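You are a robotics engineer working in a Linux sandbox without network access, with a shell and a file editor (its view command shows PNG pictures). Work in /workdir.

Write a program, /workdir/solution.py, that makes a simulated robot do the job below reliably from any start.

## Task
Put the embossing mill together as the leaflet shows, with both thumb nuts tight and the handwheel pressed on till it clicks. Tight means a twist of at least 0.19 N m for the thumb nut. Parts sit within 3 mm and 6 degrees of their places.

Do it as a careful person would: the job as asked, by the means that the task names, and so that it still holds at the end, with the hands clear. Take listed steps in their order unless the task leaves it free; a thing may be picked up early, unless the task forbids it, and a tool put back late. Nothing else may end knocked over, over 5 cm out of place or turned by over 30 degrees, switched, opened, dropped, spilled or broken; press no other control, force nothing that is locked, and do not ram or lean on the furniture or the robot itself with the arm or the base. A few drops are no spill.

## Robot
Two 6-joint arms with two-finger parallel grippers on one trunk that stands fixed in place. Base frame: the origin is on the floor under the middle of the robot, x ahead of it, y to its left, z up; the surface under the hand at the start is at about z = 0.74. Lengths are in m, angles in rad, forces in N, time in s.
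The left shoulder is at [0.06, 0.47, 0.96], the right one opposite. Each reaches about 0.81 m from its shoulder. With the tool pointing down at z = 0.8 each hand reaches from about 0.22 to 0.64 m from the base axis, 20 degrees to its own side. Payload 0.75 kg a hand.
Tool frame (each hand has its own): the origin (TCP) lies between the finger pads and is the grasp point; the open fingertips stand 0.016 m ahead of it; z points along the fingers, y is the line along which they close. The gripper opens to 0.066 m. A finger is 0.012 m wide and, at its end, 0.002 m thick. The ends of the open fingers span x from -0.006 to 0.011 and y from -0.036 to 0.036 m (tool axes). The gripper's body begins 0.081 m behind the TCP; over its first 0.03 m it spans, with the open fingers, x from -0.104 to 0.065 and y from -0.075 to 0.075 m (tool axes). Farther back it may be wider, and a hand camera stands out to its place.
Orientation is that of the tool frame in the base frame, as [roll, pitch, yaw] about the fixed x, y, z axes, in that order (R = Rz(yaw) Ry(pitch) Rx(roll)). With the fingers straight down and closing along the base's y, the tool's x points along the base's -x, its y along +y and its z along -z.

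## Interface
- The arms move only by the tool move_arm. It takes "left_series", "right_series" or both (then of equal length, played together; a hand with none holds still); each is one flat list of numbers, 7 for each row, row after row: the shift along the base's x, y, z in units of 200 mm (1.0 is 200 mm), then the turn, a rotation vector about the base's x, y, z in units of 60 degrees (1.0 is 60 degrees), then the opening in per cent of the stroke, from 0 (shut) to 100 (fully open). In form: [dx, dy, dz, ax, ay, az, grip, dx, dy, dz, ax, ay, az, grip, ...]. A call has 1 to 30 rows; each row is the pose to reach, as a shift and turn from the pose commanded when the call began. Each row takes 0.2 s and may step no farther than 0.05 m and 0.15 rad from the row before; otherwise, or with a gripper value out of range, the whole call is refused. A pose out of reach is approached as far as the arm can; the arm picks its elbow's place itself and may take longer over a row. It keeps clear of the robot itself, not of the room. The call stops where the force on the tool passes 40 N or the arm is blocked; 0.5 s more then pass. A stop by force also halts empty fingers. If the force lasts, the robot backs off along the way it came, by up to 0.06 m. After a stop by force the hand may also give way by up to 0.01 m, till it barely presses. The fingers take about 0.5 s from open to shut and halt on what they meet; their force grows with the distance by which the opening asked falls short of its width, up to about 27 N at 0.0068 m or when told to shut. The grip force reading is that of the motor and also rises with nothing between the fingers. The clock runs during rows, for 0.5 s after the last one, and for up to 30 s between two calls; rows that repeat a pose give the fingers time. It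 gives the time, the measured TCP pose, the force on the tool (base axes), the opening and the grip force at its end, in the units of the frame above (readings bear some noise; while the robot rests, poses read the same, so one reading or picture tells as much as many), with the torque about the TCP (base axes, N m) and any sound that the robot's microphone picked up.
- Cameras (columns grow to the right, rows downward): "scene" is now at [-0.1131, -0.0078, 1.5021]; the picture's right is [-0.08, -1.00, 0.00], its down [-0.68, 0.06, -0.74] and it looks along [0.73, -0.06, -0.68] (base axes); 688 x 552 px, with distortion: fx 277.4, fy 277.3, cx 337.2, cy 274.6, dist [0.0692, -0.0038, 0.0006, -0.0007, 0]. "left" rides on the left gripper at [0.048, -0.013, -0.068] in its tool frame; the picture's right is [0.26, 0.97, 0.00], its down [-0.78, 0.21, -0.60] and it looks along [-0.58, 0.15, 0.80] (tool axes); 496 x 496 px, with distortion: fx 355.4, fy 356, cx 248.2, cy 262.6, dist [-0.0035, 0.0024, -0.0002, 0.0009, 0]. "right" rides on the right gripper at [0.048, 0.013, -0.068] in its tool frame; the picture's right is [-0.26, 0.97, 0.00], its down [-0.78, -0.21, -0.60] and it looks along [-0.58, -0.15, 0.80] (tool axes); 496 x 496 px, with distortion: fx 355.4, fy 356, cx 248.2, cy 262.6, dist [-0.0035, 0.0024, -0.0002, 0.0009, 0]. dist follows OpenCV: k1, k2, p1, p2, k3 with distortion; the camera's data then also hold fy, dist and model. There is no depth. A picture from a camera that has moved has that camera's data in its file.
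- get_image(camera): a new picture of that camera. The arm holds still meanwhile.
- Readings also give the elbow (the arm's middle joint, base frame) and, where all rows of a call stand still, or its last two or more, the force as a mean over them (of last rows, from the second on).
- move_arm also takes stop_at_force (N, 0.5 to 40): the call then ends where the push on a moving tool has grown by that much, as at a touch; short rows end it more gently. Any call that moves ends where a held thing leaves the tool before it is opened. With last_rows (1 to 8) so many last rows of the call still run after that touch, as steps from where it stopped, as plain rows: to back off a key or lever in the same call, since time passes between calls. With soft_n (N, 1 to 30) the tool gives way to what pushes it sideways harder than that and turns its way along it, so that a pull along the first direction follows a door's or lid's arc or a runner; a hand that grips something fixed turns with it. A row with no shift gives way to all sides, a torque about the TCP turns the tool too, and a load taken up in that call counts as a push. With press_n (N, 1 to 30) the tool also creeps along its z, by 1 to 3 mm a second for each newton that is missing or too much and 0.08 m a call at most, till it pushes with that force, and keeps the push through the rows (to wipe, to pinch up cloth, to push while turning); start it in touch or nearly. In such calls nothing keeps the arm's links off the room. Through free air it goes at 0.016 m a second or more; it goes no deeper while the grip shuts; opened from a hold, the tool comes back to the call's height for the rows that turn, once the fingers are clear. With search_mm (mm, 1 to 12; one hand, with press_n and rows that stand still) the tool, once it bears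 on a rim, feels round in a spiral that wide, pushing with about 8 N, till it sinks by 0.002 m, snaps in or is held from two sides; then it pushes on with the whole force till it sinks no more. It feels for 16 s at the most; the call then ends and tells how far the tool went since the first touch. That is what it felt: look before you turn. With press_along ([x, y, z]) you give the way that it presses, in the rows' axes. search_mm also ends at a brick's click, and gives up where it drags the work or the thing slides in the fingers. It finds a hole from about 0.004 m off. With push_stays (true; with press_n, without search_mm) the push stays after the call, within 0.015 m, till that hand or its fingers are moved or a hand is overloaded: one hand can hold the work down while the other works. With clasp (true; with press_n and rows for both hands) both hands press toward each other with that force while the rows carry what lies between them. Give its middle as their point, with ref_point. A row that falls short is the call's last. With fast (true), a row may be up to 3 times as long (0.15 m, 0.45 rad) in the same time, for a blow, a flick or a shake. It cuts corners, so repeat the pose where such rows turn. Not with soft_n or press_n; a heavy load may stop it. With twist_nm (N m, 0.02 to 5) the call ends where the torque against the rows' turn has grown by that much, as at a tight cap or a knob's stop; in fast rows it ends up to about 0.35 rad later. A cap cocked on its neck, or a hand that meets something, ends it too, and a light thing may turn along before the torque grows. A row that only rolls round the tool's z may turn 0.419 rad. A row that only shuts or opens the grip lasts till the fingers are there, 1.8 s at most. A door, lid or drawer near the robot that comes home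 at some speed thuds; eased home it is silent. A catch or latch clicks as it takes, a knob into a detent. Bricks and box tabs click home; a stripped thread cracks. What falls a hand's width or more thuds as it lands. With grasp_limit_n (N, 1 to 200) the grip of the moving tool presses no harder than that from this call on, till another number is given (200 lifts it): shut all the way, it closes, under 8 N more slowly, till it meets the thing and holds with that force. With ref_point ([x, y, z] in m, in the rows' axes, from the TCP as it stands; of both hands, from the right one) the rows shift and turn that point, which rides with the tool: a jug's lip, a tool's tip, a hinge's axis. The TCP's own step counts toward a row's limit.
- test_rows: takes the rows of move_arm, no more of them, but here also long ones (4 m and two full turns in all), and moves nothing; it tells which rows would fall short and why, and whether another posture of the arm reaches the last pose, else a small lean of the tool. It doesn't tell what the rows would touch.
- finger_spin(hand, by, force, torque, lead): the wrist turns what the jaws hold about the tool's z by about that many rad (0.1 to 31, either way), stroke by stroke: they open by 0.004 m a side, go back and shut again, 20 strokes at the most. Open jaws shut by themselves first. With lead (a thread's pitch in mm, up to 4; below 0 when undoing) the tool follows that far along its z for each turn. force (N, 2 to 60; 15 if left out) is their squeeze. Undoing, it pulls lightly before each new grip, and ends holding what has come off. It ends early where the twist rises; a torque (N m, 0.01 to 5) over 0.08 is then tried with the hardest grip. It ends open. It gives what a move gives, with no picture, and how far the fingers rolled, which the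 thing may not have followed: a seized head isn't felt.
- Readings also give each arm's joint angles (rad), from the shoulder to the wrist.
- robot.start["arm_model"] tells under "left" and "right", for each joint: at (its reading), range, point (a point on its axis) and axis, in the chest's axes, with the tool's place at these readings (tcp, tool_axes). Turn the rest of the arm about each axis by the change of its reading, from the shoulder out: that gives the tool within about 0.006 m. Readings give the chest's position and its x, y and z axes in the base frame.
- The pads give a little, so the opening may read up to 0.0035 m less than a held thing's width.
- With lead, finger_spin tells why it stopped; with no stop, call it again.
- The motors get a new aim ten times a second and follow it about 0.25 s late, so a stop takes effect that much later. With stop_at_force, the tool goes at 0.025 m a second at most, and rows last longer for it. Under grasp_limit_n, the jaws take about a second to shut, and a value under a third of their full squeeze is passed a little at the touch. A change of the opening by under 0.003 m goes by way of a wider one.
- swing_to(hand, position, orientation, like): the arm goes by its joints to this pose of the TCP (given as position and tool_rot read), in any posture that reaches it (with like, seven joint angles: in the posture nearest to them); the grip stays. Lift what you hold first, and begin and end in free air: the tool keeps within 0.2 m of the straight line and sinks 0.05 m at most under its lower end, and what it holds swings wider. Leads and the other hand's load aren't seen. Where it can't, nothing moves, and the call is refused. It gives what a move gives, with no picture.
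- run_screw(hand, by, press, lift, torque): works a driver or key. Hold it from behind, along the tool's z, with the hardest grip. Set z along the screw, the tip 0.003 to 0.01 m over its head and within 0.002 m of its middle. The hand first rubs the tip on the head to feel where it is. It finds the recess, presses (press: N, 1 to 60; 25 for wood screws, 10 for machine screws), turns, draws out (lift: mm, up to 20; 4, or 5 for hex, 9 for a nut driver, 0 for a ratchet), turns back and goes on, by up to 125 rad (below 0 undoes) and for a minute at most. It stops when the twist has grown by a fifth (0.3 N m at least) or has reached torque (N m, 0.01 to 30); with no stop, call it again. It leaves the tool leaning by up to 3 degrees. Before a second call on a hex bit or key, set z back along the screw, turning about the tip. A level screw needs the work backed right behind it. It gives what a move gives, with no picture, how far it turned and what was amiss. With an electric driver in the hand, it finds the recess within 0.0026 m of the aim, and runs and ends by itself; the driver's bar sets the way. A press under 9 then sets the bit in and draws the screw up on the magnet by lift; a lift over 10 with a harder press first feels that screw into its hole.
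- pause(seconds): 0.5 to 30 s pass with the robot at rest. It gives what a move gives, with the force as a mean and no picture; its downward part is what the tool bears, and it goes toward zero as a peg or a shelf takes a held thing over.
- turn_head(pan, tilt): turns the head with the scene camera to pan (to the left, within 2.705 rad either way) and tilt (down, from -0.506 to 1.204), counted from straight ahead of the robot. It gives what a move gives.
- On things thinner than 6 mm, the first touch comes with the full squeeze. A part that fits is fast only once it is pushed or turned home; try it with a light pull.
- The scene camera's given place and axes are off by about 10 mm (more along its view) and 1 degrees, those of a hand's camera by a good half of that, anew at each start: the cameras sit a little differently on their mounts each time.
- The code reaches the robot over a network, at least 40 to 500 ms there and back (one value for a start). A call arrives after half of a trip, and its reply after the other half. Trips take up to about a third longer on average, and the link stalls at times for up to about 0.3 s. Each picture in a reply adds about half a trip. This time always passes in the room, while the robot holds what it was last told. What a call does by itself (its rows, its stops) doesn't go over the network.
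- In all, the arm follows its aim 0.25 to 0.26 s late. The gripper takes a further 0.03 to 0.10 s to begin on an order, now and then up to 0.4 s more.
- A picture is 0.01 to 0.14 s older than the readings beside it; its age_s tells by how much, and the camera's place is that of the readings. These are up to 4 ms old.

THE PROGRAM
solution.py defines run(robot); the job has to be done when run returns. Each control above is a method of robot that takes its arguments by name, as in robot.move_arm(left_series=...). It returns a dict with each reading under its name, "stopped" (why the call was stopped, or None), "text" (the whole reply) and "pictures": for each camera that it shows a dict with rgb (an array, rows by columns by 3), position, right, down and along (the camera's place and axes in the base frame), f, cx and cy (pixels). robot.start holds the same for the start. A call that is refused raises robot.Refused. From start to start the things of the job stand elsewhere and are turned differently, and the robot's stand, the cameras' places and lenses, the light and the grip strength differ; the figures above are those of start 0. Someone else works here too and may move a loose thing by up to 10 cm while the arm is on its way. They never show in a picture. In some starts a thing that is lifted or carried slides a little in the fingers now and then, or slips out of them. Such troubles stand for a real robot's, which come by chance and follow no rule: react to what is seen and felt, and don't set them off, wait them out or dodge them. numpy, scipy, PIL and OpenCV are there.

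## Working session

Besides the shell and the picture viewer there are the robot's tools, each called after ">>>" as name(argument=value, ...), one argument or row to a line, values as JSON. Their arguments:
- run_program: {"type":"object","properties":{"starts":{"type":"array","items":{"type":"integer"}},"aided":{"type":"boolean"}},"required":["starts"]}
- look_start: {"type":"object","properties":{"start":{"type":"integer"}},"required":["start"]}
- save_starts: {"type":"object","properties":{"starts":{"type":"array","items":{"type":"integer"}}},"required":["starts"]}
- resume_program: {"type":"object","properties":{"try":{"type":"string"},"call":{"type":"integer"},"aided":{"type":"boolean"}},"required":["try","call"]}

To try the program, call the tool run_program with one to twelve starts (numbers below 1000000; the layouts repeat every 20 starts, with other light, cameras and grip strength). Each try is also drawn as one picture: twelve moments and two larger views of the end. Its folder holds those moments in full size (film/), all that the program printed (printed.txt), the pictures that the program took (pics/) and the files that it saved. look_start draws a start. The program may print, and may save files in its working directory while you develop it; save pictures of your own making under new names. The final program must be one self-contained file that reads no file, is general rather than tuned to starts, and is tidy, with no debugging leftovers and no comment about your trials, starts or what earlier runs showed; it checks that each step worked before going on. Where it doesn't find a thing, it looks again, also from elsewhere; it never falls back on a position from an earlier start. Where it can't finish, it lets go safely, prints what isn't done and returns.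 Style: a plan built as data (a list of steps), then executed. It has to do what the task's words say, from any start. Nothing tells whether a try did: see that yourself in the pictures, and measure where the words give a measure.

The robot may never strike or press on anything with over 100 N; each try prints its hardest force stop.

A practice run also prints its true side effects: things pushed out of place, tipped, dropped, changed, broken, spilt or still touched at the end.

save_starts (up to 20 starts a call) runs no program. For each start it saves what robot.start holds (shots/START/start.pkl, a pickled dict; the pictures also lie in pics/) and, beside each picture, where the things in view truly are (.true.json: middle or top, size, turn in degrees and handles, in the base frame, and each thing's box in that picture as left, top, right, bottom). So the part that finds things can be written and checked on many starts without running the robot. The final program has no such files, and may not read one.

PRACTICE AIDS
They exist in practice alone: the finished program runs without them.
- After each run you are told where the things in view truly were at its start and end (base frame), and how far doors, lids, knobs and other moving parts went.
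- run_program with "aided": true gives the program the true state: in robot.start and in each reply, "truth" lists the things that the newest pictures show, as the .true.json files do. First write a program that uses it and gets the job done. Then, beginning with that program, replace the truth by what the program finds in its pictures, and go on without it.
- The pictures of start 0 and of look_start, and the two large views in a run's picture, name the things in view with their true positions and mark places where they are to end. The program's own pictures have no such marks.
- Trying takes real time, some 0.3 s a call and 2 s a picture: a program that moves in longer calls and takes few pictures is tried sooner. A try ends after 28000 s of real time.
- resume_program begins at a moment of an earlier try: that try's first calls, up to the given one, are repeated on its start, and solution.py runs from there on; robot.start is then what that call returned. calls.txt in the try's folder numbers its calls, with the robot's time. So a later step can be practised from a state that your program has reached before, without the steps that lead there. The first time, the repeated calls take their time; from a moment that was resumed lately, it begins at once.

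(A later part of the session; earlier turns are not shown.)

```bash
cd /workdir && cat src/a_geometry.py src/b_solids.py src/c_models.py
```

```text
"""Puts the embossing mill together with two arms and their hand cameras.

All lengths are in mm, poses are 4x4 matrices.  Parts are found by fitting small
solid models to the edges in the pictures; every move near a part is steered by
such a fit.
"""
from collections import Counter
from dataclasses import dataclass, field
from functools import cache
from itertools import combinations

import cv2
import numpy as np
from scipy.optimize import least_squares
from scipy.spatial.transform import Rotation

# ---------------------------------------------------------------- geometry

EX, EY, EZ = np.eye(3)


def unit(v):
    v = np.asarray(v, float)
    return v / (np.linalg.norm(v, axis=-1, keepdims=True) + 1e-12)


def rotation(vector):
    return Rotation.from_rotvec(vector).as_matrix()


def rotvec(matrix):
    return Rotation.from_matrix(matrix[:3, :3]).as_rotvec()


def pose(position=(0, 0, 0), axes=np.eye(3)):
    T = np.eye(4)
    T[:3, :3], T[:3, 3] = axes, position
    return T


def shift(x=0.0, y=0.0, z=0.0):
    return pose((x, y, z))


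def turn(axis, degrees):
    return pose(axes=rotation(np.radians(degrees) * np.asarray(axis, float)))


def inv(T):
    return pose(-T[:3, :3].T @ T[:3, 3], T[:3, :3].T)


def apply(T, points):
    return np.asarray(points, float) @ T[:3, :3].T + T[:3, 3]


def nudged(T, twist):
    """T shifted by twist[:3] and turned about its own origin by twist[3:]."""
    return pose(T[:3, 3] + twist[:3], rotation(twist[3:]) @ T[:3, :3])


def difference(A, B):
    """The twist that takes B to A."""
    return np.r_[A[:3, 3] - B[:3, 3], rotvec(A[:3, :3] @ B[:3, :3].T)]


def angle(a, b):
    return float(np.degrees(np.arccos(np.clip(unit(a) @ unit(b), -1, 1))))


def heading(T):
    return float(np.degrees(np.arctan2(T[1, 0], T[0, 0])))


def wrapped(degrees, period=360.0):
    return (degrees + period / 2) % period - period / 2


def spread(mm, degrees, axes=np.eye(3)):
    """Covariance of a twist, from standard deviations along and about the given axes."""
    sd = np.r_[np.broadcast_to(mm, 3), np.radians(np.broadcast_to(degrees, 3))]
    B = np.kron(np.eye(2), axes[:3, :3]) * sd
    return B @ B.T


def carried(cov, origin, point):
    """Covariance of a twist about origin, as a twist about another point."""
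    A = np.eye(6)
    A[:3, 3:] = np.cross(np.eye(3), np.asarray(point) - origin).T
    return A @ cov @ A.T


# ---------------------------------------------------------------- solid models

class Shape:
    """A union of convex solids, with points along its edges."""

    SIDES = 18

    def __init__(self, spacing=1.5):
        self.spacing = spacing
        self.solids, self.stuff, self.corners = [], [], []
        self.edges, self.cones = [], []

    def _solid(self, low, high, stuff):
        low, high = np.array(low, float), np.array(high, float)
        points = np.r_[low, high]
        faces = [low, high] + [np.array([low[i - 1], low[i], high[i], high[i - 1]]) for i in range(len(low))]
        planes = []
        for face in faces:
            middle = face.mean(0)
            normal = unit(np.cross(face - middle, np.roll(face, -1, 0) - middle).sum(0))
            normal *= np.sign(normal @ (middle - points.mean(0)))
            planes.append(np.r_[normal, (points @ normal).max()])
        self.solids.append(np.array(planes + [planes[0]] * (self.SIDES + 2 - len(planes))))
        self.stuff.append(stuff)
        self.corners.append(points)

    def line(self, a, b):
        a, b = np.array(a, float), np.array(b, float)
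        count = max(1, round(np.linalg.norm(b - a) / self.spacing - 0.3))
        along = (np.arange(count)[:, None] + 0.8) / (count + 0.6)
        self.edges.append(np.c_[a + along * (b - a), np.tile(unit(b - a), (count, 1)), np.zeros(count)])

    def circle(self, centre, axis, radius, mark=False):
        """A round edge; a mark is one that needs no crease in the solids, like the rim of a hole."""
        count = max(10, round(2 * np.pi * radius / self.spacing))
        out = self._ring(axis, count)
        self.edges.append(np.c_[np.array(centre) + radius * out, np.cross(axis, out), np.full(count, mark)])

    @staticmethod
    def _ring(axis, count):
        u = np.roll(axis, 1)
        phase = np.arange(count)[:, None] * 2 * np.pi / count
        return np.cos(phase) * u + np.sin(phase) * np.cross(axis, u)

    def loft(self, low, high, stuff, edges=True):
        self._solid(low, high, stuff)
        for i in range(len(low) if edges else 0):
            self.line(low[i - 1], low[i])
            self.line(high[i - 1], high[i])
            self.line(low[i], high[i])

    def box(self, x, y, z, stuff, top=None, edges=True):
        """A box over the given spans; top gives other x and y spans for its upper face."""
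        def face(x, y, z):
            return [(x[0], y[0], z), (x[1], y[0], z), (x[1], y[1], z), (x[0], y[1], z)]
        self.loft(face(x, y, z[0]), face(*(top or (x, y)), z[1]), stuff, edges)

    def lathe(self, origin, axis, profile, stuff):
        """A turned body; the profile lists (place along the axis, radius)."""
        ring = self._ring(axis, self.SIDES)
        for (s0, r0), (s1, r1) in zip(profile, profile[1:]):
            if s0 != s1:
                a, b = origin + s0 * axis, origin + s1 * axis
                self._solid(a + r0 * ring, b + r1 * ring, stuff)
                self.cones.append((a, b, r0, r1))
        for s, r in profile:
            self.circle(origin + s * axis, axis, r)

    def done(self):
        self.planes = np.array(self.solids, np.float32)
        self.stuff = np.array(self.stuff)
        self.middles = np.array([(c.min(0) + c.max(0)) / 2 for c in self.corners])
        self.radii = np.array([np.linalg.norm(c - m, axis=1).max() for c, m in zip(self.corners, self.middles)])
        self.edges = np.concatenate(self.edges or [np.zeros((0, 7))])
        return self

    def outline(self, eye):
        """Edge points, their tangents and marks, with the outlines of round solids seen from eye."""
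        found = [self.edges]
        for a, b, r0, r1 in self.cones:
            length, axis = np.linalg.norm(b - a), unit(b - a)
            height = (eye - a) @ axis
            across = eye - a - height * axis
            cos = np.clip((r0 + (r1 - r0) * height / length) / (np.linalg.norm(across) + 1e-9), -1, 1)
            count = max(1, round(length / self.spacing - 0.3))
            along = (np.arange(count)[:, None] + 0.8) / (count + 0.6)
            for side in (-1, 1):
                out = cos * unit(across) + side * np.sqrt(1 - cos * cos) * np.cross(axis, unit(across))
                start, end = a + r0 * out, b + r1 * out
                found.append(np.c_[start + along * (end - start), np.tile(unit(end - start), (count, 1)),
                                   np.zeros(count)])
        found = np.concatenate(found)
        return found[:, :3], found[:, 3:6], found[:, 6] > 0

    def cast(self, eye, rays):
        """For unit rays from eye: distance, stuff and surface normal of the first hit."""
        distance, stuff, normal = np.full(len(rays), np.inf), np.zeros(len(rays), int), np.zeros((len(rays), 3))
        to = self.middles - eye
        ray, solid = np.nonzero((to * to).sum(1) - (rays @ to.T) ** 2 < self.radii ** 2)
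        planes = self.planes[solid]
        rate = np.einsum('npk,nk->np', planes[..., :3], rays[ray].astype(np.float32)) + 1e-12
        t = (self.planes[..., 3] - self.planes[..., :3] @ eye.astype(np.float32))[solid] / rate
        entering = np.where(rate < 0, t, -np.inf)
        enter = entering.max(1, initial=-np.inf)
        hit = np.nonzero((enter > 0) & (enter < np.where(rate > 0, t, np.inf).min(1, initial=np.inf)))[0]
        hit = hit[np.argsort(-enter[hit])]
        distance[ray[hit]], stuff[ray[hit]] = enter[hit], self.stuff[solid[hit]]
        normal[ray[hit]] = planes[hit, entering[hit].argmax(1), :3]
        return distance, stuff, normal

    def depth(self, points):
        """How far points lie inside the shape; outside it is negative."""
        return (self.planes[..., 3, None] - self.planes[..., :3] @ points.T.astype(np.float32)).min(1).max(0)


def cast(bodies, eye, rays):
    """The first hits among (shape, pose) pairs."""
    distance, stuff, normal = np.full(len(rays), np.inf), np.zeros(len(rays), int), np.zeros((len(rays), 3))
    for shape, T in bodies:
        d, s, n = shape.cast(apply(inv(T), eye), rays @ T[:3, :3])
        nearer = d < distance
        distance[nearer], stuff[nearer], normal[nearer] = d[nearer], s[nearer], n[nearer] @ T[:3, :3].T
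    return distance, stuff, normal


# ---------------------------------------------------------------- the mill and the hand

GREEN, STEEL, BRONZE, BLACK, BRASS, WHITE, RED, FINGER, GUARD = range(1, 10)
SIGNS = (-1, 1)
TABLE = 740.0           # height of the work surface
HOUSING, POST, POST_TOP, STUD_TOP = 55.0, 22.0, 94.0, 114.0     # x of the housings, y of studs and dowels
PILLAR = (17.0, 50.0)


def frame_shape():
    """The frame: x runs along the rollers to the handwheel's side, the studs stand at +y."""
    s = Shape(2.5)
    s.box((-74.3, 74.3), (-85.1, 85.1), (0.8, 11.9), GREEN)
    for sx in SIGNS:
        x = sx * HOUSING
        xs = (x - 6.95, x + 6.95)
        s.box(xs, (-32, 32), (11.9, 33), GREEN)
        for sy in SIGNS:
            s.box(xs, (sy * 5.4, sy * 32), (33, 43), GREEN)
            s.box(xs, (sy * 10.4, sy * 32), (43, 91), GREEN)
            s.box(xs, (sy * 10.4, sy * 32), (91, POST_TOP), GREEN, top=(xs, (sy * 12.3, sy * 32)))
            pillar = np.array([sx * PILLAR[0], sy * PILLAR[1], 0])
            s.lathe(pillar, EZ, [(11.9, 8.1), (46, 8.1)], GREEN)
            s.lathe(pillar, EZ, [(46, 2.9), (50, 2.9), (52, 1.6)], STEEL)
        s.lathe(np.array([x, -POST, 0]), EZ, [(POST_TOP, 2.9), (100.5, 2.9), (103, 1.6)], STEEL)
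        s.lathe(np.array([x, POST, 0]), EZ, [(POST_TOP, 2.9), (113, 2.9), (STUD_TOP, 2.2)], STEEL)
    return s.done()


def slider_shape(height, stuff):
    """The four flanges with which a bearing or a block rides on its housing."""
    s = Shape()
    for sx in SIGNS:
        for sy in SIGNS:
            xs, ys = (sx * 7.35, sx * 10.25), (sy * 7.6, sy * 14.95)
            s.box(xs, ys, (3, height), stuff)
            s.box((sx * 9, sx * 10.25), ys, (0, 3), stuff, top=(xs, ys))
    return s


def bearing_shape():
    s, xs = slider_shape(27, BRONZE), (-7.35, 7.35)
    s.box(xs, (-9.95, 9.95), (0, 22), BRONZE)
    for sy in SIGNS:
        s.box(xs, (sy * 5.3, sy * 9.95), (22, 25), BRONZE)
        s.box(xs, (sy * 5.3, sy * 9.95), (25, 27), BRONZE, top=(xs, (sy * 7, sy * 9.95)))
    return s.done()


def block_shape():
    s, xs = slider_shape(23.2, BLACK), (-7.35, 7.35)
    s.box(xs, (-9.95, 9.95), (5.3, 23.2), BLACK)
    for sy in SIGNS:
        s.box(xs, (sy * 5.3, sy * 9.95), (1, 5.3), BLACK)
    return s.done()


def plate_shape(x, y, corner, holes, radius, stuff):
    s = Shape()
    rim = [(x, y - corner), (x - corner, y), (corner - x, y), (-x, y - corner)]
    rim += [(-a, -b) for a, b in rim]
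    s.loft([(a, b, 0) for a, b in rim], [(a, b, 8) for a, b in rim], stuff)
    for a, b in holes:
        for z in (0, 8):
            s.circle((a, b, z), EZ, radius, mark=True)
    return s.done()


def nut_shape():
    s = Shape(1.2)
    s.lathe(np.zeros(3), EZ, [(0, 12.1), (15, 12.1)], BRASS)
    for z in (0, 15):
        s.circle((0, 0, z), EZ, 3.2, mark=True)
    return s.done()


def roller_shape(stuff, long_end):
    s = Shape(2.0)
    s.lathe(np.zeros(3), EX, [(-42.2, 16), (42.2, 16)], stuff)
    collar, short = [(42.2, 6.6), (45.2, 6.6), (45.2, 5)], [(63, 5), (64, 4)]
    s.lathe(np.zeros(3), -EX, collar + short, STEEL)
    s.lathe(np.zeros(3), EX, collar + ([(66, 5), (66, 4), (81, 4), (84, 2.6)] if long_end else short), STEEL)
    return s.done()


def wheel_shape():
    """The handwheel: its hub's face is at x = 0."""
    s = Shape()
    s.lathe(np.zeros(3), EX, [(0, 9.55), (5.2, 9.55), (5.2, 25.85), (21.4, 25.85)], RED)
    s.circle((0, 0, 0), EX, 4.1, mark=True)
    return s.done()


@cache
def finger_shape(width, margin=0.0):
    """Both fingers at an opening, in the tool frame; with a margin they only serve to mask the view."""
    s = Shape(1.5)
    for side in SIGNS:
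        def section(z, x0, x1, y0, y1):
            ys = side * (width / 2 + y0 - margin), side * (width / 2 + y1 + margin)
            return np.array([(x0 - margin, ys[0], z), (x1 + margin, ys[0], z),
                             (x1 + margin, ys[1], z), (x0 - margin, ys[1], z)])
        tip, waist = section(16 + margin, -1.6, 8.4, 0.15, 1.85), section(-35, -19.5, 18.7, 4.95, 23.75)
        knuckle, root = section(-45, -23, 26, 5.5, 26), section(-81, -23, 20, 8, 27)
        s.loft(tip, waist, GUARD if margin else FINGER, edges=False)
        s.loft(waist, knuckle, GUARD, edges=False)
        s.loft(knuckle, root, GUARD, edges=False)
        for i in range(4):
            s.line(tip[i - 1], tip[i])
            s.line(tip[i], tip[i] + 0.85 * (waist[i] - tip[i]))
    return s.done()


@cache
def hand_shape(width):
    """The whole hand, for keeping it clear of things."""
    s, fingers = Shape(4.0), finger_shape(width)
    for corners in fingers.corners:
        s.loft(corners[:4], corners[4:], GUARD)
    s.box((-26, 26), (-75, 75), (-112, -81), GUARD)
    s.box((-60, 30), (-40, 40), (-200, -108), GUARD)
    s.box((-104, -56), (-23, 23), (-140, -86), GUARD)
    s.box((26, 65), (-25, 25), (-90, -65), GUARD)
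    return s.done()


@dataclass(eq=False)
class Kind:
    """A kind of part.  Its origin is at the middle of its foot, or on its axis."""
    name: str
    shape: Shape
    stuff: int
    twins: list                 # turns that leave the part looking and working the same
    rests: list                 # the ways in which it can lie on a level surface
    grips: list = ()            # (tool pose in the part's frame, opening when shut on it, cost)
    axis: np.ndarray = None     # the axis of a round part
    holes: np.ndarray = None    # the line from one hole of a plate to the other

    def __post_init__(self):
        self.corners = np.concatenate(self.shape.corners)
        self.body = [c for c, stuff in zip(self.shape.corners, self.shape.stuff) if stuff == self.stuff]
        body = np.concatenate(self.body)
        self.middle = (body.min(0) + body.max(0)) / 2

    def foot(self, T):
        return apply(T, self.corners)[:, 2].min()

    def nearest(self, T, wanted):
        """Of the poses that mean the same as T, the one that is turned most like wanted."""
        best = max((T @ twin for twin in self.twins), key=lambda U: np.trace(U[:3, :3].T @ wanted[:3, :3]))
        if self.axis is not None:
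            best = best @ turn(self.axis, np.degrees(rotvec(inv(best) @ wanted) @ self.axis))
        return best


def grip(point, closing, lean=0.0, depth=0.0):
    """The tool coming from above, with a point of the part between the fingertips, depth behind their ends."""
    down = pose(axes=np.array([np.cross(closing, -EZ), closing, -EZ]).T)
    return shift(*point) @ down @ turn(EY, lean) @ shift(-3.4, 0, depth - 16)


def about(point, axis, degrees):
    return shift(*point) @ turn(axis, degrees) @ shift(*-np.array(point))


SAME = np.eye(4)
HALF_TURN = [SAME, turn(EZ, 180)]
SPINS = range(0, 360, 10)
ON_ANY_FACE = [SAME, turn(EX, 90), turn(EY, 90), turn(EX, 180)]
LEANS = (0, -10, 10, -20, 20, -30, 30)


def slider_grips(z):
    return [(grip((0, y, z), EX, lean), 20.2, abs(lean) / 10 + (y > 0)) for y in (-11.3, 11.3) for lean in LEANS]


def roller_grips():
    return [(grip((x, 0, 0), side * EY, lean, 5), 30.8, abs(lean) / 15 + abs(x) / 15)
            for x in (0, -14, 14) for side in SIGNS for lean in LEANS]


FRAME = Kind('mill frame', frame_shape(), GREEN, [SAME], [SAME])
RUBBER_ROLLER = Kind('rubber roller', roller_shape(BLACK, False), BLACK,
                     [turn(EX, a) @ half for a in SPINS for half in HALF_TURN], [SAME], roller_grips(), axis=EX)
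BRASS_ROLLER = Kind('brass roller', roller_shape(BRASS, True), BRASS,
                    [turn(EX, a) for a in SPINS], [SAME], roller_grips(), axis=EX)
BEARING = Kind('bronze bearing', bearing_shape(), BRONZE, HALF_TURN, ON_ANY_FACE, slider_grips(18))
BLOCK = Kind('pressure block', block_shape(), BLACK, HALF_TURN, ON_ANY_FACE, slider_grips(16))
BAR = Kind('clamp bar', plate_shape(7.9, 32, 2, [(0, -POST), (0, POST)], 3.25, STEEL), STEEL, HALF_TURN, [SAME],
           [(grip((0, 0, 2.5), EX, lean), 15.5, abs(lean) / 10) for lean in LEANS], holes=2 * POST * EY)
NUT = Kind('thumb nut', nut_shape(), BRASS, [turn(EZ, a) for a in SPINS], [SAME],
           [(grip((0, 3.4, 4.5), EX, lean), 24.0, abs(lean) / 10) for lean in (0, -10, 10, -20, 20, -30, 30, -40, 40)],
           axis=EZ)
FEED_TABLE = Kind('feed table', plate_shape(29, 28, 1.6, [(-PILLAR[0], 0), (PILLAR[0], 0)], 3.1, WHITE), WHITE,
                  HALF_TURN, [SAME], [(grip((0, y, 2.5), EX, lean), 57.7, abs(lean) / 10 + abs(y) / 10)
                                      for y in (0, -7, 7, -14, 14) for lean in LEANS], holes=2 * PILLAR[0] * EX)
WHEEL = Kind('handwheel', wheel_shape(), RED, [turn(EX, a) for a in SPINS], [SAME, turn(EY, 90), turn(EY, -90)],
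             [(grip((13.3, 0, 0), side * EY, lean, 7), 50.3, abs(lean) / 15) for side in SIGNS for lean in LEANS],
             axis=EX)
```

```bash
cd /workdir && cat src/d_fitting.py src/e_finding.py src/f_arm.py
```

```text
# ---------------------------------------------------------------- fitting models to pictures

@dataclass
class Fit:
    pose: np.ndarray
    cov: np.ndarray
    score: float        # share of the expected edges that the picture shows
    count: int          # number of expected edge points


class Picture:
    """One picture, with its camera's pose and the solids that ride in front of the camera."""

    BINS = 8

    def __init__(self, data, camera=None, fingers=(), white=None):
        self.rgb = np.asarray(data['rgb'])
        self.size = np.array(self.rgb.shape[1::-1])
        self.focal = np.array([data['f'], data.get('fy', data['f'])])
        self.centre = np.array([data['cx'], data['cy']])
        self.dist = np.array(data.get('dist', np.zeros(5)), float)
        self.camera = self.reported(data) if camera is None else camera
        self.fingers, self.white = list(fingers), white
        self.smooth = cv2.GaussianBlur(self.rgb.astype(np.float32), (0, 0), 0.9)
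        mixed = self.smooth @ np.array([[0.4, 1.5, 0], [0.4, -1.5, 1.2], [0.2, 0, -1.2]], np.float32)
        self.dx, self.dy = (cv2.Sobel(mixed, -1, a, 1 - a, scale=0.125) for a in (1, 0))
        self.level = 1.2 + 0.022 * cv2.GaussianBlur(mixed[..., 0], (0, 0), 3)
        self._maps = {}

    @staticmethod
    def reported(data):
        axes = np.array([data['right'], data['down'], data['along']]).T
        return pose(np.array(data['position']) * 1000, Rotation.from_matrix(axes).as_matrix())

    @property
    def eye(self):
        return self.camera[:3, 3]

    def project(self, points):
        c = apply(inv(self.camera), points)
        x, y = np.moveaxis(np.clip(c[..., :2] / np.maximum(c[..., 2:], 1e-3), -3, 3), -1, 0)
        k1, k2, p1, p2, k3 = self.dist
        r = x * x + y * y
        radial = 1 + np.minimum(r, 4) * (k1 + np.minimum(r, 4) * (k2 + r * k3))
        return self.centre + self.focal * np.stack([x * radial + 2 * p1 * x * y + p2 * (r + 2 * x * x),
                                                    y * radial + 2 * p2 * x * y + p1 * (r + 2 * y * y)], -1)

    def rays(self, pixels):
        flat = ((np.array(pixels, float).reshape(-1, 1, 2) - self.centre) / self.focal)
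        flat = cv2.undistortPoints(flat, np.eye(3), self.dist)[:, 0]
        return unit(np.c_[flat, np.ones(len(flat))] @ self.camera[:3, :3].T)

    def on_plane(self, pixels, z):
        rays = self.rays(pixels)
        return self.eye + rays * (z - self.eye[2]) / np.minimum(rays[:, 2:], -1e-3)

    def inside(self, pixels, margin=3):
        return ((pixels > margin) & (pixels < self.size - 1 - margin)).all(-1)

    @staticmethod
    def sample(image, pixels):
        pixels = np.asarray(pixels, np.float32)
        return cv2.remap(image, pixels[..., 0], pixels[..., 1], cv2.INTER_LINEAR, borderMode=cv2.BORDER_REPLICATE)

    def edge_maps(self, blur):
        """For each edge direction, how near each pixel is to such an edge."""
        if blur not in self._maps:
            xx, xy, yy = ((a * b).sum(-1) for a, b in ((self.dx, self.dx), (self.dx, self.dy), (self.dy, self.dy)))
            disc = cv2.getStructuringElement(cv2.MORPH_ELLIPSE, (2 * (blur // 2) + 1,) * 2)
            maps = []
            for phase in np.arange(self.BINS) * np.pi / self.BINS:
                c, s = np.cos(phase), np.sin(phase)
                across = c * c * xx + 2 * c * s * xy + s * s * yy
                strength = np.maximum(across - 3 * (xx + yy - across), 0).astype(np.float32)
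                near = cv2.GaussianBlur(cv2.dilate(strength / (strength + self.level ** 2), disc), (0, 0), blur / 2)
                near -= 0.5 * cv2.blur(near, (4 * blur + 5,) * 2)
                near[[0, -1], :] = near[:, [0, -1]] = 0.15
                maps.append(near)
            self._maps[blur] = np.array(maps)
        return self._maps[blur]


class Edges:
    """The edge points of a shape that a picture should show."""

    def __init__(self, picture, shape, T, others=(), limit=700):
        self.picture = picture
        points, tangents, marks = shape.outline(apply(inv(T), picture.eye))
        world = apply(T, points)
        pixels = picture.project(world)
        along = picture.project(world + 0.1 * tangents @ T[:3, :3].T) - pixels
        distance = np.linalg.norm(world - picture.eye, axis=1)
        density = np.linalg.norm(along, axis=1) * 10 * distance / picture.focal[0]
        keep = np.nonzero(picture.inside(pixels) & (density > 0.25) & (distance > 20))[0]
        keep = keep[np.linspace(0, len(keep) - 1, min(len(keep), 3 * limit)).astype(int)]
        self.points, self.tangents, self.weight = points[:0], tangents[:0], np.zeros(0)
        if len(keep) == 0:
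            return
        bodies = [(shape, T)] + list(others) + picture.fingers
        keep = keep[cast(bodies, picture.eye, picture.rays(pixels[keep]))[0] > distance[keep] - 1.0]
        if len(keep) == 0:
            return
        normals = unit(along[keep] @ [[0, 1], [-1, 0]])
        (d0, s0, n0), (d1, s1, n1) = (cast(bodies, picture.eye, picture.rays(pixels[keep] + k * normals))
                                      for k in (-1.6, 1.6))
        step = np.abs(np.minimum(d0, 1e4) - np.minimum(d1, 1e4))
        weight = np.select([marks[keep] | (s0 != s1), (n0 * n1).sum(1) < 0.8, step > 6], [1.0, 0.6, 0.3], 0.0)
        weight *= (np.minimum(d0, d1) > distance[keep] - 15) & (s0 != GUARD) & (s1 != GUARD)
        self.index = keep[weight > 0]
        self.points, self.tangents = points[self.index], tangents[self.index]
        self.weight = (weight * np.minimum(density[keep], 1))[weight > 0]
        self.sides = np.c_[s0, s1][weight > 0]

    def linearise(self, T):
        """Pixels, normals in the picture, and how the pixels move with a twist of T."""
        project, arm = self.picture.project, self.points @ T[:3, :3].T
        world = arm + T[:3, 3]
        pixels = project(world)
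        rate = np.stack([project(world + 0.05 * e) - pixels for e in np.eye(3)], -1) * 20
        normals = unit(np.einsum('nij,nj->ni', rate, self.tangents @ T[:3, :3].T) @ [[0, 1], [-1, 0]])
        return pixels, normals, np.concatenate([rate, np.cross(arm[:, None], rate)], -1)

    def match(self, pixels, normals, reach):
        """The offset of the likeliest edge along each normal, and how clear that edge is."""
        picture = self.picture
        offsets = np.arange(-np.ceil(2 * reach + 1), np.ceil(2 * reach + 1) + 0.1, 0.5)
        line = pixels[:, None] + offsets[:, None] * normals[:, None]
        tangents = (normals @ [[0, -1], [1, 0]])[:, None]
        dx, dy = (sum(picture.sample(d, line + k * tangents) for k in (-1.5, 0, 1.5)) / 3
                  for d in (picture.dx, picture.dy))
        nx, ny = normals[:, 0, None, None], normals[:, 1, None, None]
        across, along = ((dx * nx + dy * ny) ** 2).sum(-1), ((dy * nx - dx * ny) ** 2).sum(-1)
        strength = np.maximum(across - 2 * along, 0)
        clear = strength / (strength + picture.sample(picture.level, pixels[:, None]) ** 2)
        peak = np.zeros_like(clear)
        peak[:, 1:-1] = (across[:, 1:-1] >= across[:, :-2]) & (across[:, 1:-1] > across[:, 2:])
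        best = (peak * clear * strength ** 0.15 * np.exp(-0.5 * (offsets / reach) ** 2)).argmax(1)
        best, rows = np.clip(best, 1, len(offsets) - 2), np.arange(len(best))
        a, b, c = (np.sqrt(across[rows, best + k]) for k in (-1, 0, 1))
        between = np.clip(0.5 * (a - c) / np.minimum(a - 2 * b + c, -1e-6), -1, 1)
        return offsets[best] + 0.5 * between, (clear * peak)[rows, best]

    def refine(self, T, prior, information, reaches):
        """Robust least squares of the pose against the picture's edges and the prior."""
        for reach in reaches:
            pixels, normals, rate = self.linearise(T)
            offset, clear = self.match(pixels, normals, reach)
            J = np.einsum('ni,nik->nk', normals, rate)
            step = np.zeros(6)
            for _ in range(3):
                agree = 1 / (1 + ((offset - J @ step) / (0.6 * reach)) ** 2) ** 2
                w = self.weight * clear * agree * 0.35
                H = information + J.T @ (J * w[:, None])
                step = np.linalg.solve(H, J.T @ (w * offset) + information @ difference(prior, T))
            T = nudged(T, step)
        shown = clear * np.exp(-0.5 * ((offset - J @ step) / 0.9) ** 2)
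        return Fit(T, np.linalg.inv(H), float(shown @ self.weight / (self.weight.sum() + 8)), len(shown))

    def search(self, T, cov, keep=5):
        """Likely poses within the prior's spread, by a random search over blurred edge maps."""
        rng = np.random.default_rng(0)
        pixels, normals, rate = self.linearise(T)
        root = np.linalg.cholesky(cov)
        some = rng.choice(len(pixels), min(len(pixels), 220), replace=False, p=self.weight / self.weight.sum())
        pixels, normals, weight = pixels[some], normals[some], self.weight[some] / self.weight[some].sum()
        rate = (rate[some] @ root).reshape(-1, 6)
        bins = np.round(np.arctan2(normals[:, 1], normals[:, 0]) * Picture.BINS / np.pi).astype(int) % Picture.BINS
        metric = rate.T @ rate / len(some)

        def rate_all(guesses, blur):
            at = (guesses @ rate.T).astype(np.float32).reshape(len(guesses), -1, 2) + (pixels + 0.5).astype(np.float32)
            at = np.clip(at.astype(np.int32), 0, self.picture.size - 1)
            return self.picture.edge_maps(blur)[bins, at[..., 1], at[..., 0]] @ weight - 0.004 * (guesses ** 2).sum(1)

        def best_apart(guesses, scores, count, gap):
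            chosen = []
            while len(chosen) < count and np.isfinite(scores.max()):
                chosen.append(guesses[scores.argmax()])
                away = guesses - chosen[-1]
                scores = np.where(((away @ metric) * away).sum(1) < gap ** 2, -np.inf, scores)
            return np.array(chosen)

        guesses = rng.normal(size=(int(np.clip(12 * np.trace(metric), 300, 6000)), 6)) * 1.2
        guesses = best_apart(guesses, rate_all(guesses, 8), 4 * keep, 7)
        for blur, stride, count in ((8, 4.0, 3 * keep), (4, 2.5, 3 * keep), (4, 1.6, 2 * keep), (2, 1.2, keep)):
            steps = rng.normal(size=(len(guesses), 90, 6)) @ np.linalg.cholesky(
                np.linalg.inv(metric / stride ** 2 + 2 * np.eye(6))).T
            guesses = np.r_[guesses, (guesses[:, None] + steps).reshape(-1, 6)]
            guesses = best_apart(guesses, rate_all(guesses, blur), count, blur + 1)
        return [nudged(T, root @ g) for g in guesses]


def fit(picture, shape, prior, cov, others=(), keep=5):
    """The pose of a shape in a picture, given a prior pose and its covariance."""
    edges = Edges(picture, shape, prior, others)
    if len(edges.points) < 15:
        return Fit(prior, cov, 0.0, len(edges.points))
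    information = np.linalg.inv(cov)

    def merit(found):
        off = difference(found.pose, prior)
        return found.score - 0.003 * off @ information @ off

    fits = []
    for start in [prior] + edges.search(prior, cov, keep):
        fits.append(edges.refine(start, prior, information, (3, 2, 1.5, 1.2)))
    results = []
    for found in sorted(fits, key=merit)[-2:]:
        for reaches in ((2.5, 1.8, 1.3), (1.3, 1.0, 1.0)):
            edges = Edges(picture, shape, found.pose, others)
            found = (edges.refine(found.pose, prior, information, reaches) if len(edges.points) >= 15
                     else Fit(prior, cov, 0.0, len(edges.points)))
        results.append(found)
    return max(results, key=merit)


# ---------------------------------------------------------------- finding things by colour

def silhouette(picture, solids, T):
    mask = np.zeros(picture.size[::-1], np.uint8)
    for corners in solids:
        pixels = picture.project(apply(T, corners))
        cv2.fillConvexPoly(mask, cv2.convexHull(np.round(pixels).astype(np.int32)), 1)
    return mask


def materials(picture):
    """The likely stuff at each pixel, and its brightness against the table's."""
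    level = np.log((picture.smooth + 6) / (picture.white + 6))
    warm, yellow, light = level[..., 0] - level[..., 1], level[..., 1] - level[..., 2], level[..., 1]
    around = cv2.morphologyEx(light.astype(np.float32), cv2.MORPH_CLOSE, np.ones((61, 61)))
    dark = (light < -0.8) | (light < np.minimum(around - 0.4, -0.4))
    stuff = np.select([(warm < -0.13) & (np.abs(yellow) < 0.15) & (light < -0.2),
                       (warm > 0.42) & (yellow < 0.55 * warm),
                       (warm > 0.29) & (yellow > 0.38) & (warm > 0.48 * yellow),
                       (yellow > 0.44) & (warm > 0.1),
                       (np.abs(warm) < 0.15) & (np.abs(yellow) < 0.2) & dark,
                       (np.abs(warm) < 0.1) & (np.abs(yellow) < 0.14)],
                      [GREEN, RED, BRONZE, BRASS, BLACK, WHITE], 0)
    for shape, T in picture.fingers:
        stuff[cv2.dilate(silhouette(picture, shape.corners, T), np.ones((5, 5))) > 0] = GUARD
    return stuff, light


def on_bench(point):
    return 190 < point[0] < 790 and abs(point[1]) < 560


def blob_guesses(picture, kind, stuff):
    """For each patch of the kind's colour, the lying poses whose outlines cover it best."""
    mask = cv2.morphologyEx((stuff == kind.stuff).astype(np.uint8), cv2.MORPH_CLOSE, np.ones((3, 3)))
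    mask = cv2.morphologyEx(mask, cv2.MORPH_OPEN, np.ones((3, 3)))
    count, labels, stats, centres = cv2.connectedComponentsWithStats(mask)
    free = (stuff != GUARD).astype(np.uint8)

    def laid(axes, pixel):
        T = pose(axes=axes)
        height = apply(T, kind.middle)[2] - kind.foot(T)
        rise = -0.25 * height if kind is FRAME else 7
        return pose(picture.on_plane(pixel, TABLE + height + rise)[0] - axes @ kind.middle, axes)

    for label in range(1, count):
        blob, centre, area = (labels == label).astype(np.uint8), centres[label], stats[label, cv2.CC_STAT_AREA]
        T = laid(np.eye(3), centre)
        if area < 40 or not on_bench(T[:3, 3]) or not 0.3 < area / (silhouette(picture, kind.body, T).sum() + 1) < 2.2:
            continue
        rated = []
        for rest in kind.rests:
            tried = []
            for yaw in range(0, 360, 12):
                axes = (turn(EZ, yaw) @ rest)[:3, :3]
                if any(np.trace(kind.nearest(pose(axes=axes), U)[:3, :3].T @ U[:3, :3]) > 2.999 for U in tried):
                    continue
                tried.append(pose(axes=axes))
                drawn = cv2.moments(silhouette(picture, kind.body, laid(axes, centre)) & free, True)
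                if drawn['m00']:
                    T = laid(axes, 2 * centre - np.array([drawn['m10'], drawn['m01']]) / drawn['m00'])
                    drawn = silhouette(picture, kind.body, T) & free
                    overlap = cv2.countNonZero(drawn & blob) / cv2.countNonZero(drawn | blob)
                    rated.append((overlap + 0.03 * (rest is SAME), T))
        guesses = []
        for overlap, T in sorted(rated, key=lambda r: -r[0]):
            apart = [np.linalg.norm(rotvec(inv(kind.nearest(T, U)) @ U)) for U in guesses]
            if overlap > 0.45 and min(apart, default=1) > 0.35 and len(guesses) < 1 + len(kind.rests):
                guesses.append(T)
        yield guesses


def hole_guesses(picture, kind, stuff, light):
    """Poses of a plate, from pairs of dark spots in a grey surface that lie as far apart as its holes."""
    size = 2 * int(5.5 * picture.focal[0] / (picture.eye[2] - TABLE)) + 1
    spots = cv2.morphologyEx(light.astype(np.float32), cv2.MORPH_BLACKHAT,
                             cv2.getStructuringElement(cv2.MORPH_ELLIPSE, (size, size)))
    _, _, stats, centres = cv2.connectedComponentsWithStats((spots > 0.33).astype(np.uint8))
    grey = cv2.blur((stuff == WHITE).astype(np.float32), (size, size))
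    holes = [picture.on_plane(c, TABLE + 18)[0] for c, (_, _, w, h, area) in zip(centres, stats)
             if max(w, h) < 1.3 * size and area > 0.03 * size ** 2 and grey[int(c[1]), int(c[0])] > 0.4]
    for a, b in combinations([hole for hole in holes if on_bench(hole)], 2):
        between = picture.project(a + np.linspace(0.25, 0.75, 7)[:, None] * (b - a)).astype(int)
        if (abs(np.linalg.norm(b - a) / np.linalg.norm(kind.holes) - 1) < 0.12
                and (stuff[between[:, 1], between[:, 0]] == WHITE).mean() > 0.6):
            yaw = np.degrees(np.arctan2(*(b - a)[1::-1]) - np.arctan2(*kind.holes[1::-1]))
            yield [shift(*(a + b) / 2 - 8 * EZ) @ turn(EZ, yaw)]


def find(picture, kind, tilt=0.8, others=()):
    """All things of a kind that lie in view; tilt is how well the camera's own tilt is known."""
    stuff, light = materials(picture)
    groups = blob_guesses(picture, kind, stuff) if kind.holes is None else hole_guesses(picture, kind, stuff, light)
    found = []
    for guesses in groups:
        fits = []
        for T in guesses:
            middle = apply(T, kind.middle)
            slide = np.r_[(middle - picture.eye) / (middle[2] - picture.eye[2]), 0, 0, 0]
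            cov = spread(3 + tilt, (tilt, tilt, 6)) + np.outer(slide, slide) * (6 + 2 * tilt) ** 2
            fits.append(fit(picture, kind.shape, T, carried(cov, middle, T[:3, 3]), others))
        best = max(fits, key=lambda f: f.score, default=None)
        if best and best.score > 0.4 and abs(kind.foot(best.pose) - TABLE - 7) < 22 + 5 * tilt:
            found.append(best)
    return sorted(found, key=lambda f: -f.score)


# ---------------------------------------------------------------- the arms

SHOULDERS = {'left': np.array([60.0, 470.0, 960.0]), 'right': np.array([60.0, -470.0, 960.0])}
UPPER_ARM, FOREARM, HAND = np.array([59.6, 0.0, 300.0]), 300.0, 199.8
LOWER = np.array([-2.9, -1.7, 0.5, -2.2, 0.3, -2.97])       # the joint ranges that are used
UPPER = np.array([2.9, 1.18, 3.0, 2.2, 2.13, 2.97])
MOUNTS = {'left': pose((47.7, -12.4, -68.2), rotation((-0.5439, -0.4185, 1.264))),
          'right': pose((47.6, 12.7, -67.1), rotation((-0.4483, -0.5822, 1.7591)))}
DOWN = turn(EY, 180)
STROKE = 66.0
SKY = TABLE + 140       # above this height the hands travel freely


class Trouble(Exception):
    """Something did not go as meant, and the step has to be tried anew."""


def about_y(a):
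    return np.array([[np.cos(a), 0, np.sin(a)], [0, 1, 0], [-np.sin(a), 0, np.cos(a)]])


def about_z(a):
    return np.array([[np.cos(a), -np.sin(a), 0], [np.sin(a), np.cos(a), 0], [0, 0, 1]])


def forward(side, q):
    upper = about_z(q[0]) @ about_y(q[1])
    fore = upper @ about_y(q[2])
    axes = fore @ about_z(q[3]) @ about_y(q[4]) @ about_z(q[5])
    return pose(SHOULDERS[side] + upper @ UPPER_ARM + FOREARM * fore[:, 2] + HAND * axes[:, 2], axes)


def inverse(side, T):
    wrist = T[:3, 3] - HAND * T[:3, 2] - SHOULDERS[side]
    upper, crook = np.linalg.norm(UPPER_ARM), np.arctan2(UPPER_ARM[0], UPPER_ARM[2])
    bend = np.arccos(np.clip((wrist @ wrist - upper ** 2 - FOREARM ** 2) / (2 * upper * FOREARM), -1, 1))
    pan = np.arctan2(wrist[1], wrist[0])
    lift = (np.arctan2(np.hypot(*wrist[:2]), wrist[2])
            - np.arctan2(FOREARM * np.sin(bend), upper + FOREARM * np.cos(bend)))
    M = (about_z(pan) @ about_y(lift + bend)).T @ T[:3, :3]
    return np.array([pan, lift - crook, bend + crook, np.arctan2(M[1, 2], M[0, 2]),
                     np.arccos(np.clip(M[2, 2], -1, 1)), np.arctan2(M[2, 1], -M[2, 0])])


def jacobian(side, q):
    T = forward(side, q)
    return np.array([difference(forward(side, q + 1e-5 * e), T) for e in np.eye(6)]).T * 1e5


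class Arm:
    """One arm.  Joint angles are as read; the true ones differ by the offsets.

    A joint comes to rest sag beyond its command, and trails it by up to its friction band.
    """

    BAND = np.array([2, 14, 4.5, 2.5, 2.5, 3]) * 1e-3

    def __init__(self, robot, side):
        self.robot, self.side = robot, side
        self.offsets, self.mount, self.white = np.zeros(6), MOUNTS[side], None
        self.sag, self.slack = np.array([0, 0.02, 0.01, 0, 0, 0]), np.zeros(6)
        self.opening = STROKE
        self.held, self.hold = None, None       # the thing in the hand, and its pose in the tool frame
        self.read(robot.start)
        self.command, self.adrift = self.joints - self.sag, True

    def read(self, reply):
        sign = -1 if self.side == 'left' else 1
        q = np.array(reply[self.side + '_joint angles'])[[0, 1, 3, 4, 5, 6]] * [sign, 1, 1, sign, 1, sign]
        J = jacobian(self.side, q)[:3]
        miss = np.array(reply[self.side + '_position']) * 1000 - forward(self.side, q)[:3, 3]
        self.joints = q + J.T @ np.linalg.solve(J @ J.T + 1e4 * np.eye(3), miss)
        self.width = reply[self.side + '_grip_width'] * 1000
        self.reply = reply

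    def at(self, q):
        return forward(self.side, q + self.offsets)

    @property
    def tool(self):
        return self.at(self.joints)

    def solve(self, T):
        return inverse(self.side, T) - self.offsets

    def strain(self, T):
        """What a pose costs: nothing in mid range, and infinitely much out of reach."""
        q = self.solve(T)
        margin = np.minimum(q - LOWER, UPPER - q)
        if margin.min() < 0 or q[2] + self.offsets[2] < LOWER[2]:
            return np.inf
        return float((np.maximum(0, 1 - margin / [0.3, 0.2, 0.45, 1.5, 0.5, 0.4]) ** 2).sum() * 4)

    def picture(self):
        data = self.robot.get_image(camera=self.side)['pictures'][self.side]
        fingers = [(finger_shape(round(self.width, 1), 0.8), self.tool)]
        return Picture(data, self.tool @ self.mount, fingers, self.white)

    # -- moving

    def rows(self, commands):
        start = forward(self.side, self.command)
        twists = [difference(forward(self.side, q), start) for q in commands]
        return [float(v) for t in twists for v in (*t[:3] / 200, *t[3:] / np.radians(60), 100 * self.opening / STROKE)]

    def answered(self, reply, command):
        self.read(reply)
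        self.command = command
        if reply['stopped']:
            self.command, self.slack, self.adrift = self.joints - self.sag, np.zeros(6), True
            raise Trouble(f'the {self.side} arm was stopped: {reply["stopped"]}')

    def send(self, commands):
        for first in range(0, len(commands), 24):
            some = commands[first:first + 24]
            self.answered(self.robot.move_arm(**{self.side + '_series': self.rows(some)}), some[-1])

    def commands(self, path, stride):
        """Commands that lead through the joint path, in steps that make up for sag and friction."""
        q, commands = self.joints, []
        for target in path:
            turned = np.abs(target - q) @ [1, 1, 1, 1, 1, 1]
            between = [self.at(q + t * (target - q)) for t in np.linspace(0, 1, 2 + int(turned / 0.3))]
            steps = np.array([difference(A, B) for A, B in zip(between[1:], between)])
            count = int(np.ceil(len(steps) * max(np.linalg.norm(steps[:, :3], axis=1).max() / stride,
                                                 np.linalg.norm(steps[:, 3:], axis=1).max() / 0.09, 1e-3)))
            for i in range(1, count + 1):
                self.slack = np.clip(self.slack + 14 * (target - q) / count, -0.9 * self.BAND, 0.9 * self.BAND)
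                commands.append(q + (target - q) * i / count - self.sag + self.slack)
            q = target
        return commands

    def follow(self, path, stride=28.0, free=True):
        """Runs through a joint path.  In free air the outcome also corrects the sag."""
        before = path[-2] if len(path) > 1 else self.joints
        commands = self.commands(path, stride)
        self.send(commands + commands[-1:] * (1 + (len(commands) > 4)))
        if free:
            moved, lead = self.joints - before, self.command - self.joints
            self.slack = np.where(np.abs(moved) > 0.003, np.sign(moved) * self.BAND,
                                  np.clip(lead + self.sag, -self.BAND, self.BAND))
            self.sag = self.slack - lead

    def line(self, T, start=None):
        """The joint path of a straight move."""
        start = self.tool if start is None else start
        twist = difference(T, start)
        count = 1 + int(np.linalg.norm(twist[:3]) / 15)
        path = [self.solve(nudged(start, twist * i / count)) for i in range(1, count + 1)]
        if any(q[2] + self.offsets[2] < 0.3 or (q < LOWER - 0.2).any() or (q > UPPER + 0.07).any() for q in path):
            raise Trouble(f'the {self.side} arm cannot reach that far')
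        return path

    def move(self, T, stride=20.0, free=True):
        self.follow(self.line(T), stride, free)

    def lowest(self, T):
        points = [apply(T, np.concatenate(hand_shape(STROKE).corners))]
        if self.held:
            points.append(apply(T @ self.hold, self.held.kind.corners))
        return np.concatenate(points)[:, 2].min()

    def raised(self, T):
        """The pose lifted to travelling height, and drawn toward the shoulder if reach calls for it."""
        T = shift(z=max(0, SKY - self.lowest(T))) @ T
        inward = unit((SHOULDERS[self.side] - T[:3, 3]) * [1, 1, 0])
        for _ in range(30):
            if self.solve(T)[2] + min(self.offsets[2], 0) >= LOWER[2]:
                break
            T = shift(*5 * inward) @ T
        return T

    def travel(self, T):
        """Goes to a pose by way of the free air above the bench."""
        if self.adrift:
            self.anchor()
        self.follow([self.solve(U) for U in (self.raised(self.tool), self.raised(T), T)])

    def anchor(self):
        """Rises into free air and sets the robot's commanded pose outright, so that rows count from a known one."""
        self.follow([self.solve(self.raised(shift(z=10) @ self.tool))], free=False)
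        command = self.joints - self.sag
        T = forward(self.side, command)
        self.answered(self.robot.swing_to(hand=self.side, position=(T[:3, 3] / 1000).tolist(),
                                          orientation=Rotation.from_matrix(T[:3, :3]).as_euler('xyz').tolist()), command)
        self.slack, self.adrift = np.zeros(6), False

    def settle(self, T, tolerance=0.4, loose=EZ, tries=5):
        """Brings the tool to a near pose in small steps; along the loose direction it may be farther off."""
        weight = np.zeros((6, 6))
        weight[:3, :3], weight[3:, 3:] = np.eye(3) - 0.72 * np.outer(loose, loose), 35 * np.eye(3)
        for _ in range(tries):
            miss = weight @ difference(T, self.tool)
            if np.linalg.norm(miss) < tolerance:
                break
            if np.linalg.norm(miss) > 2.5:
                self.move(T, stride=8.0)
                continue
            J = weight @ jacobian(self.side, self.joints + self.offsets)
            step = np.linalg.solve(J.T @ J + np.diag((1800 * self.BAND) ** 2 * 10), J.T @ miss)
            self.follow([self.joints + step * (np.abs(step) > 0.0003)])

    def relax(self):
        """Stops pushing: commands the place where the arm is."""
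        self.slack = np.zeros(6)
        count = 2 + int(np.abs(self.joints - self.sag - self.command).max() / 0.02)
        self.send([self.command + t * (self.joints - self.sag - self.command) for t in np.linspace(0, 1, count)[1:]])

    def open(self, width=STROKE):
        self.opening = min(width, STROKE)
        self.send([self.command])

    def shut(self):
        self.opening = 0.0
        self.send([self.command])
```

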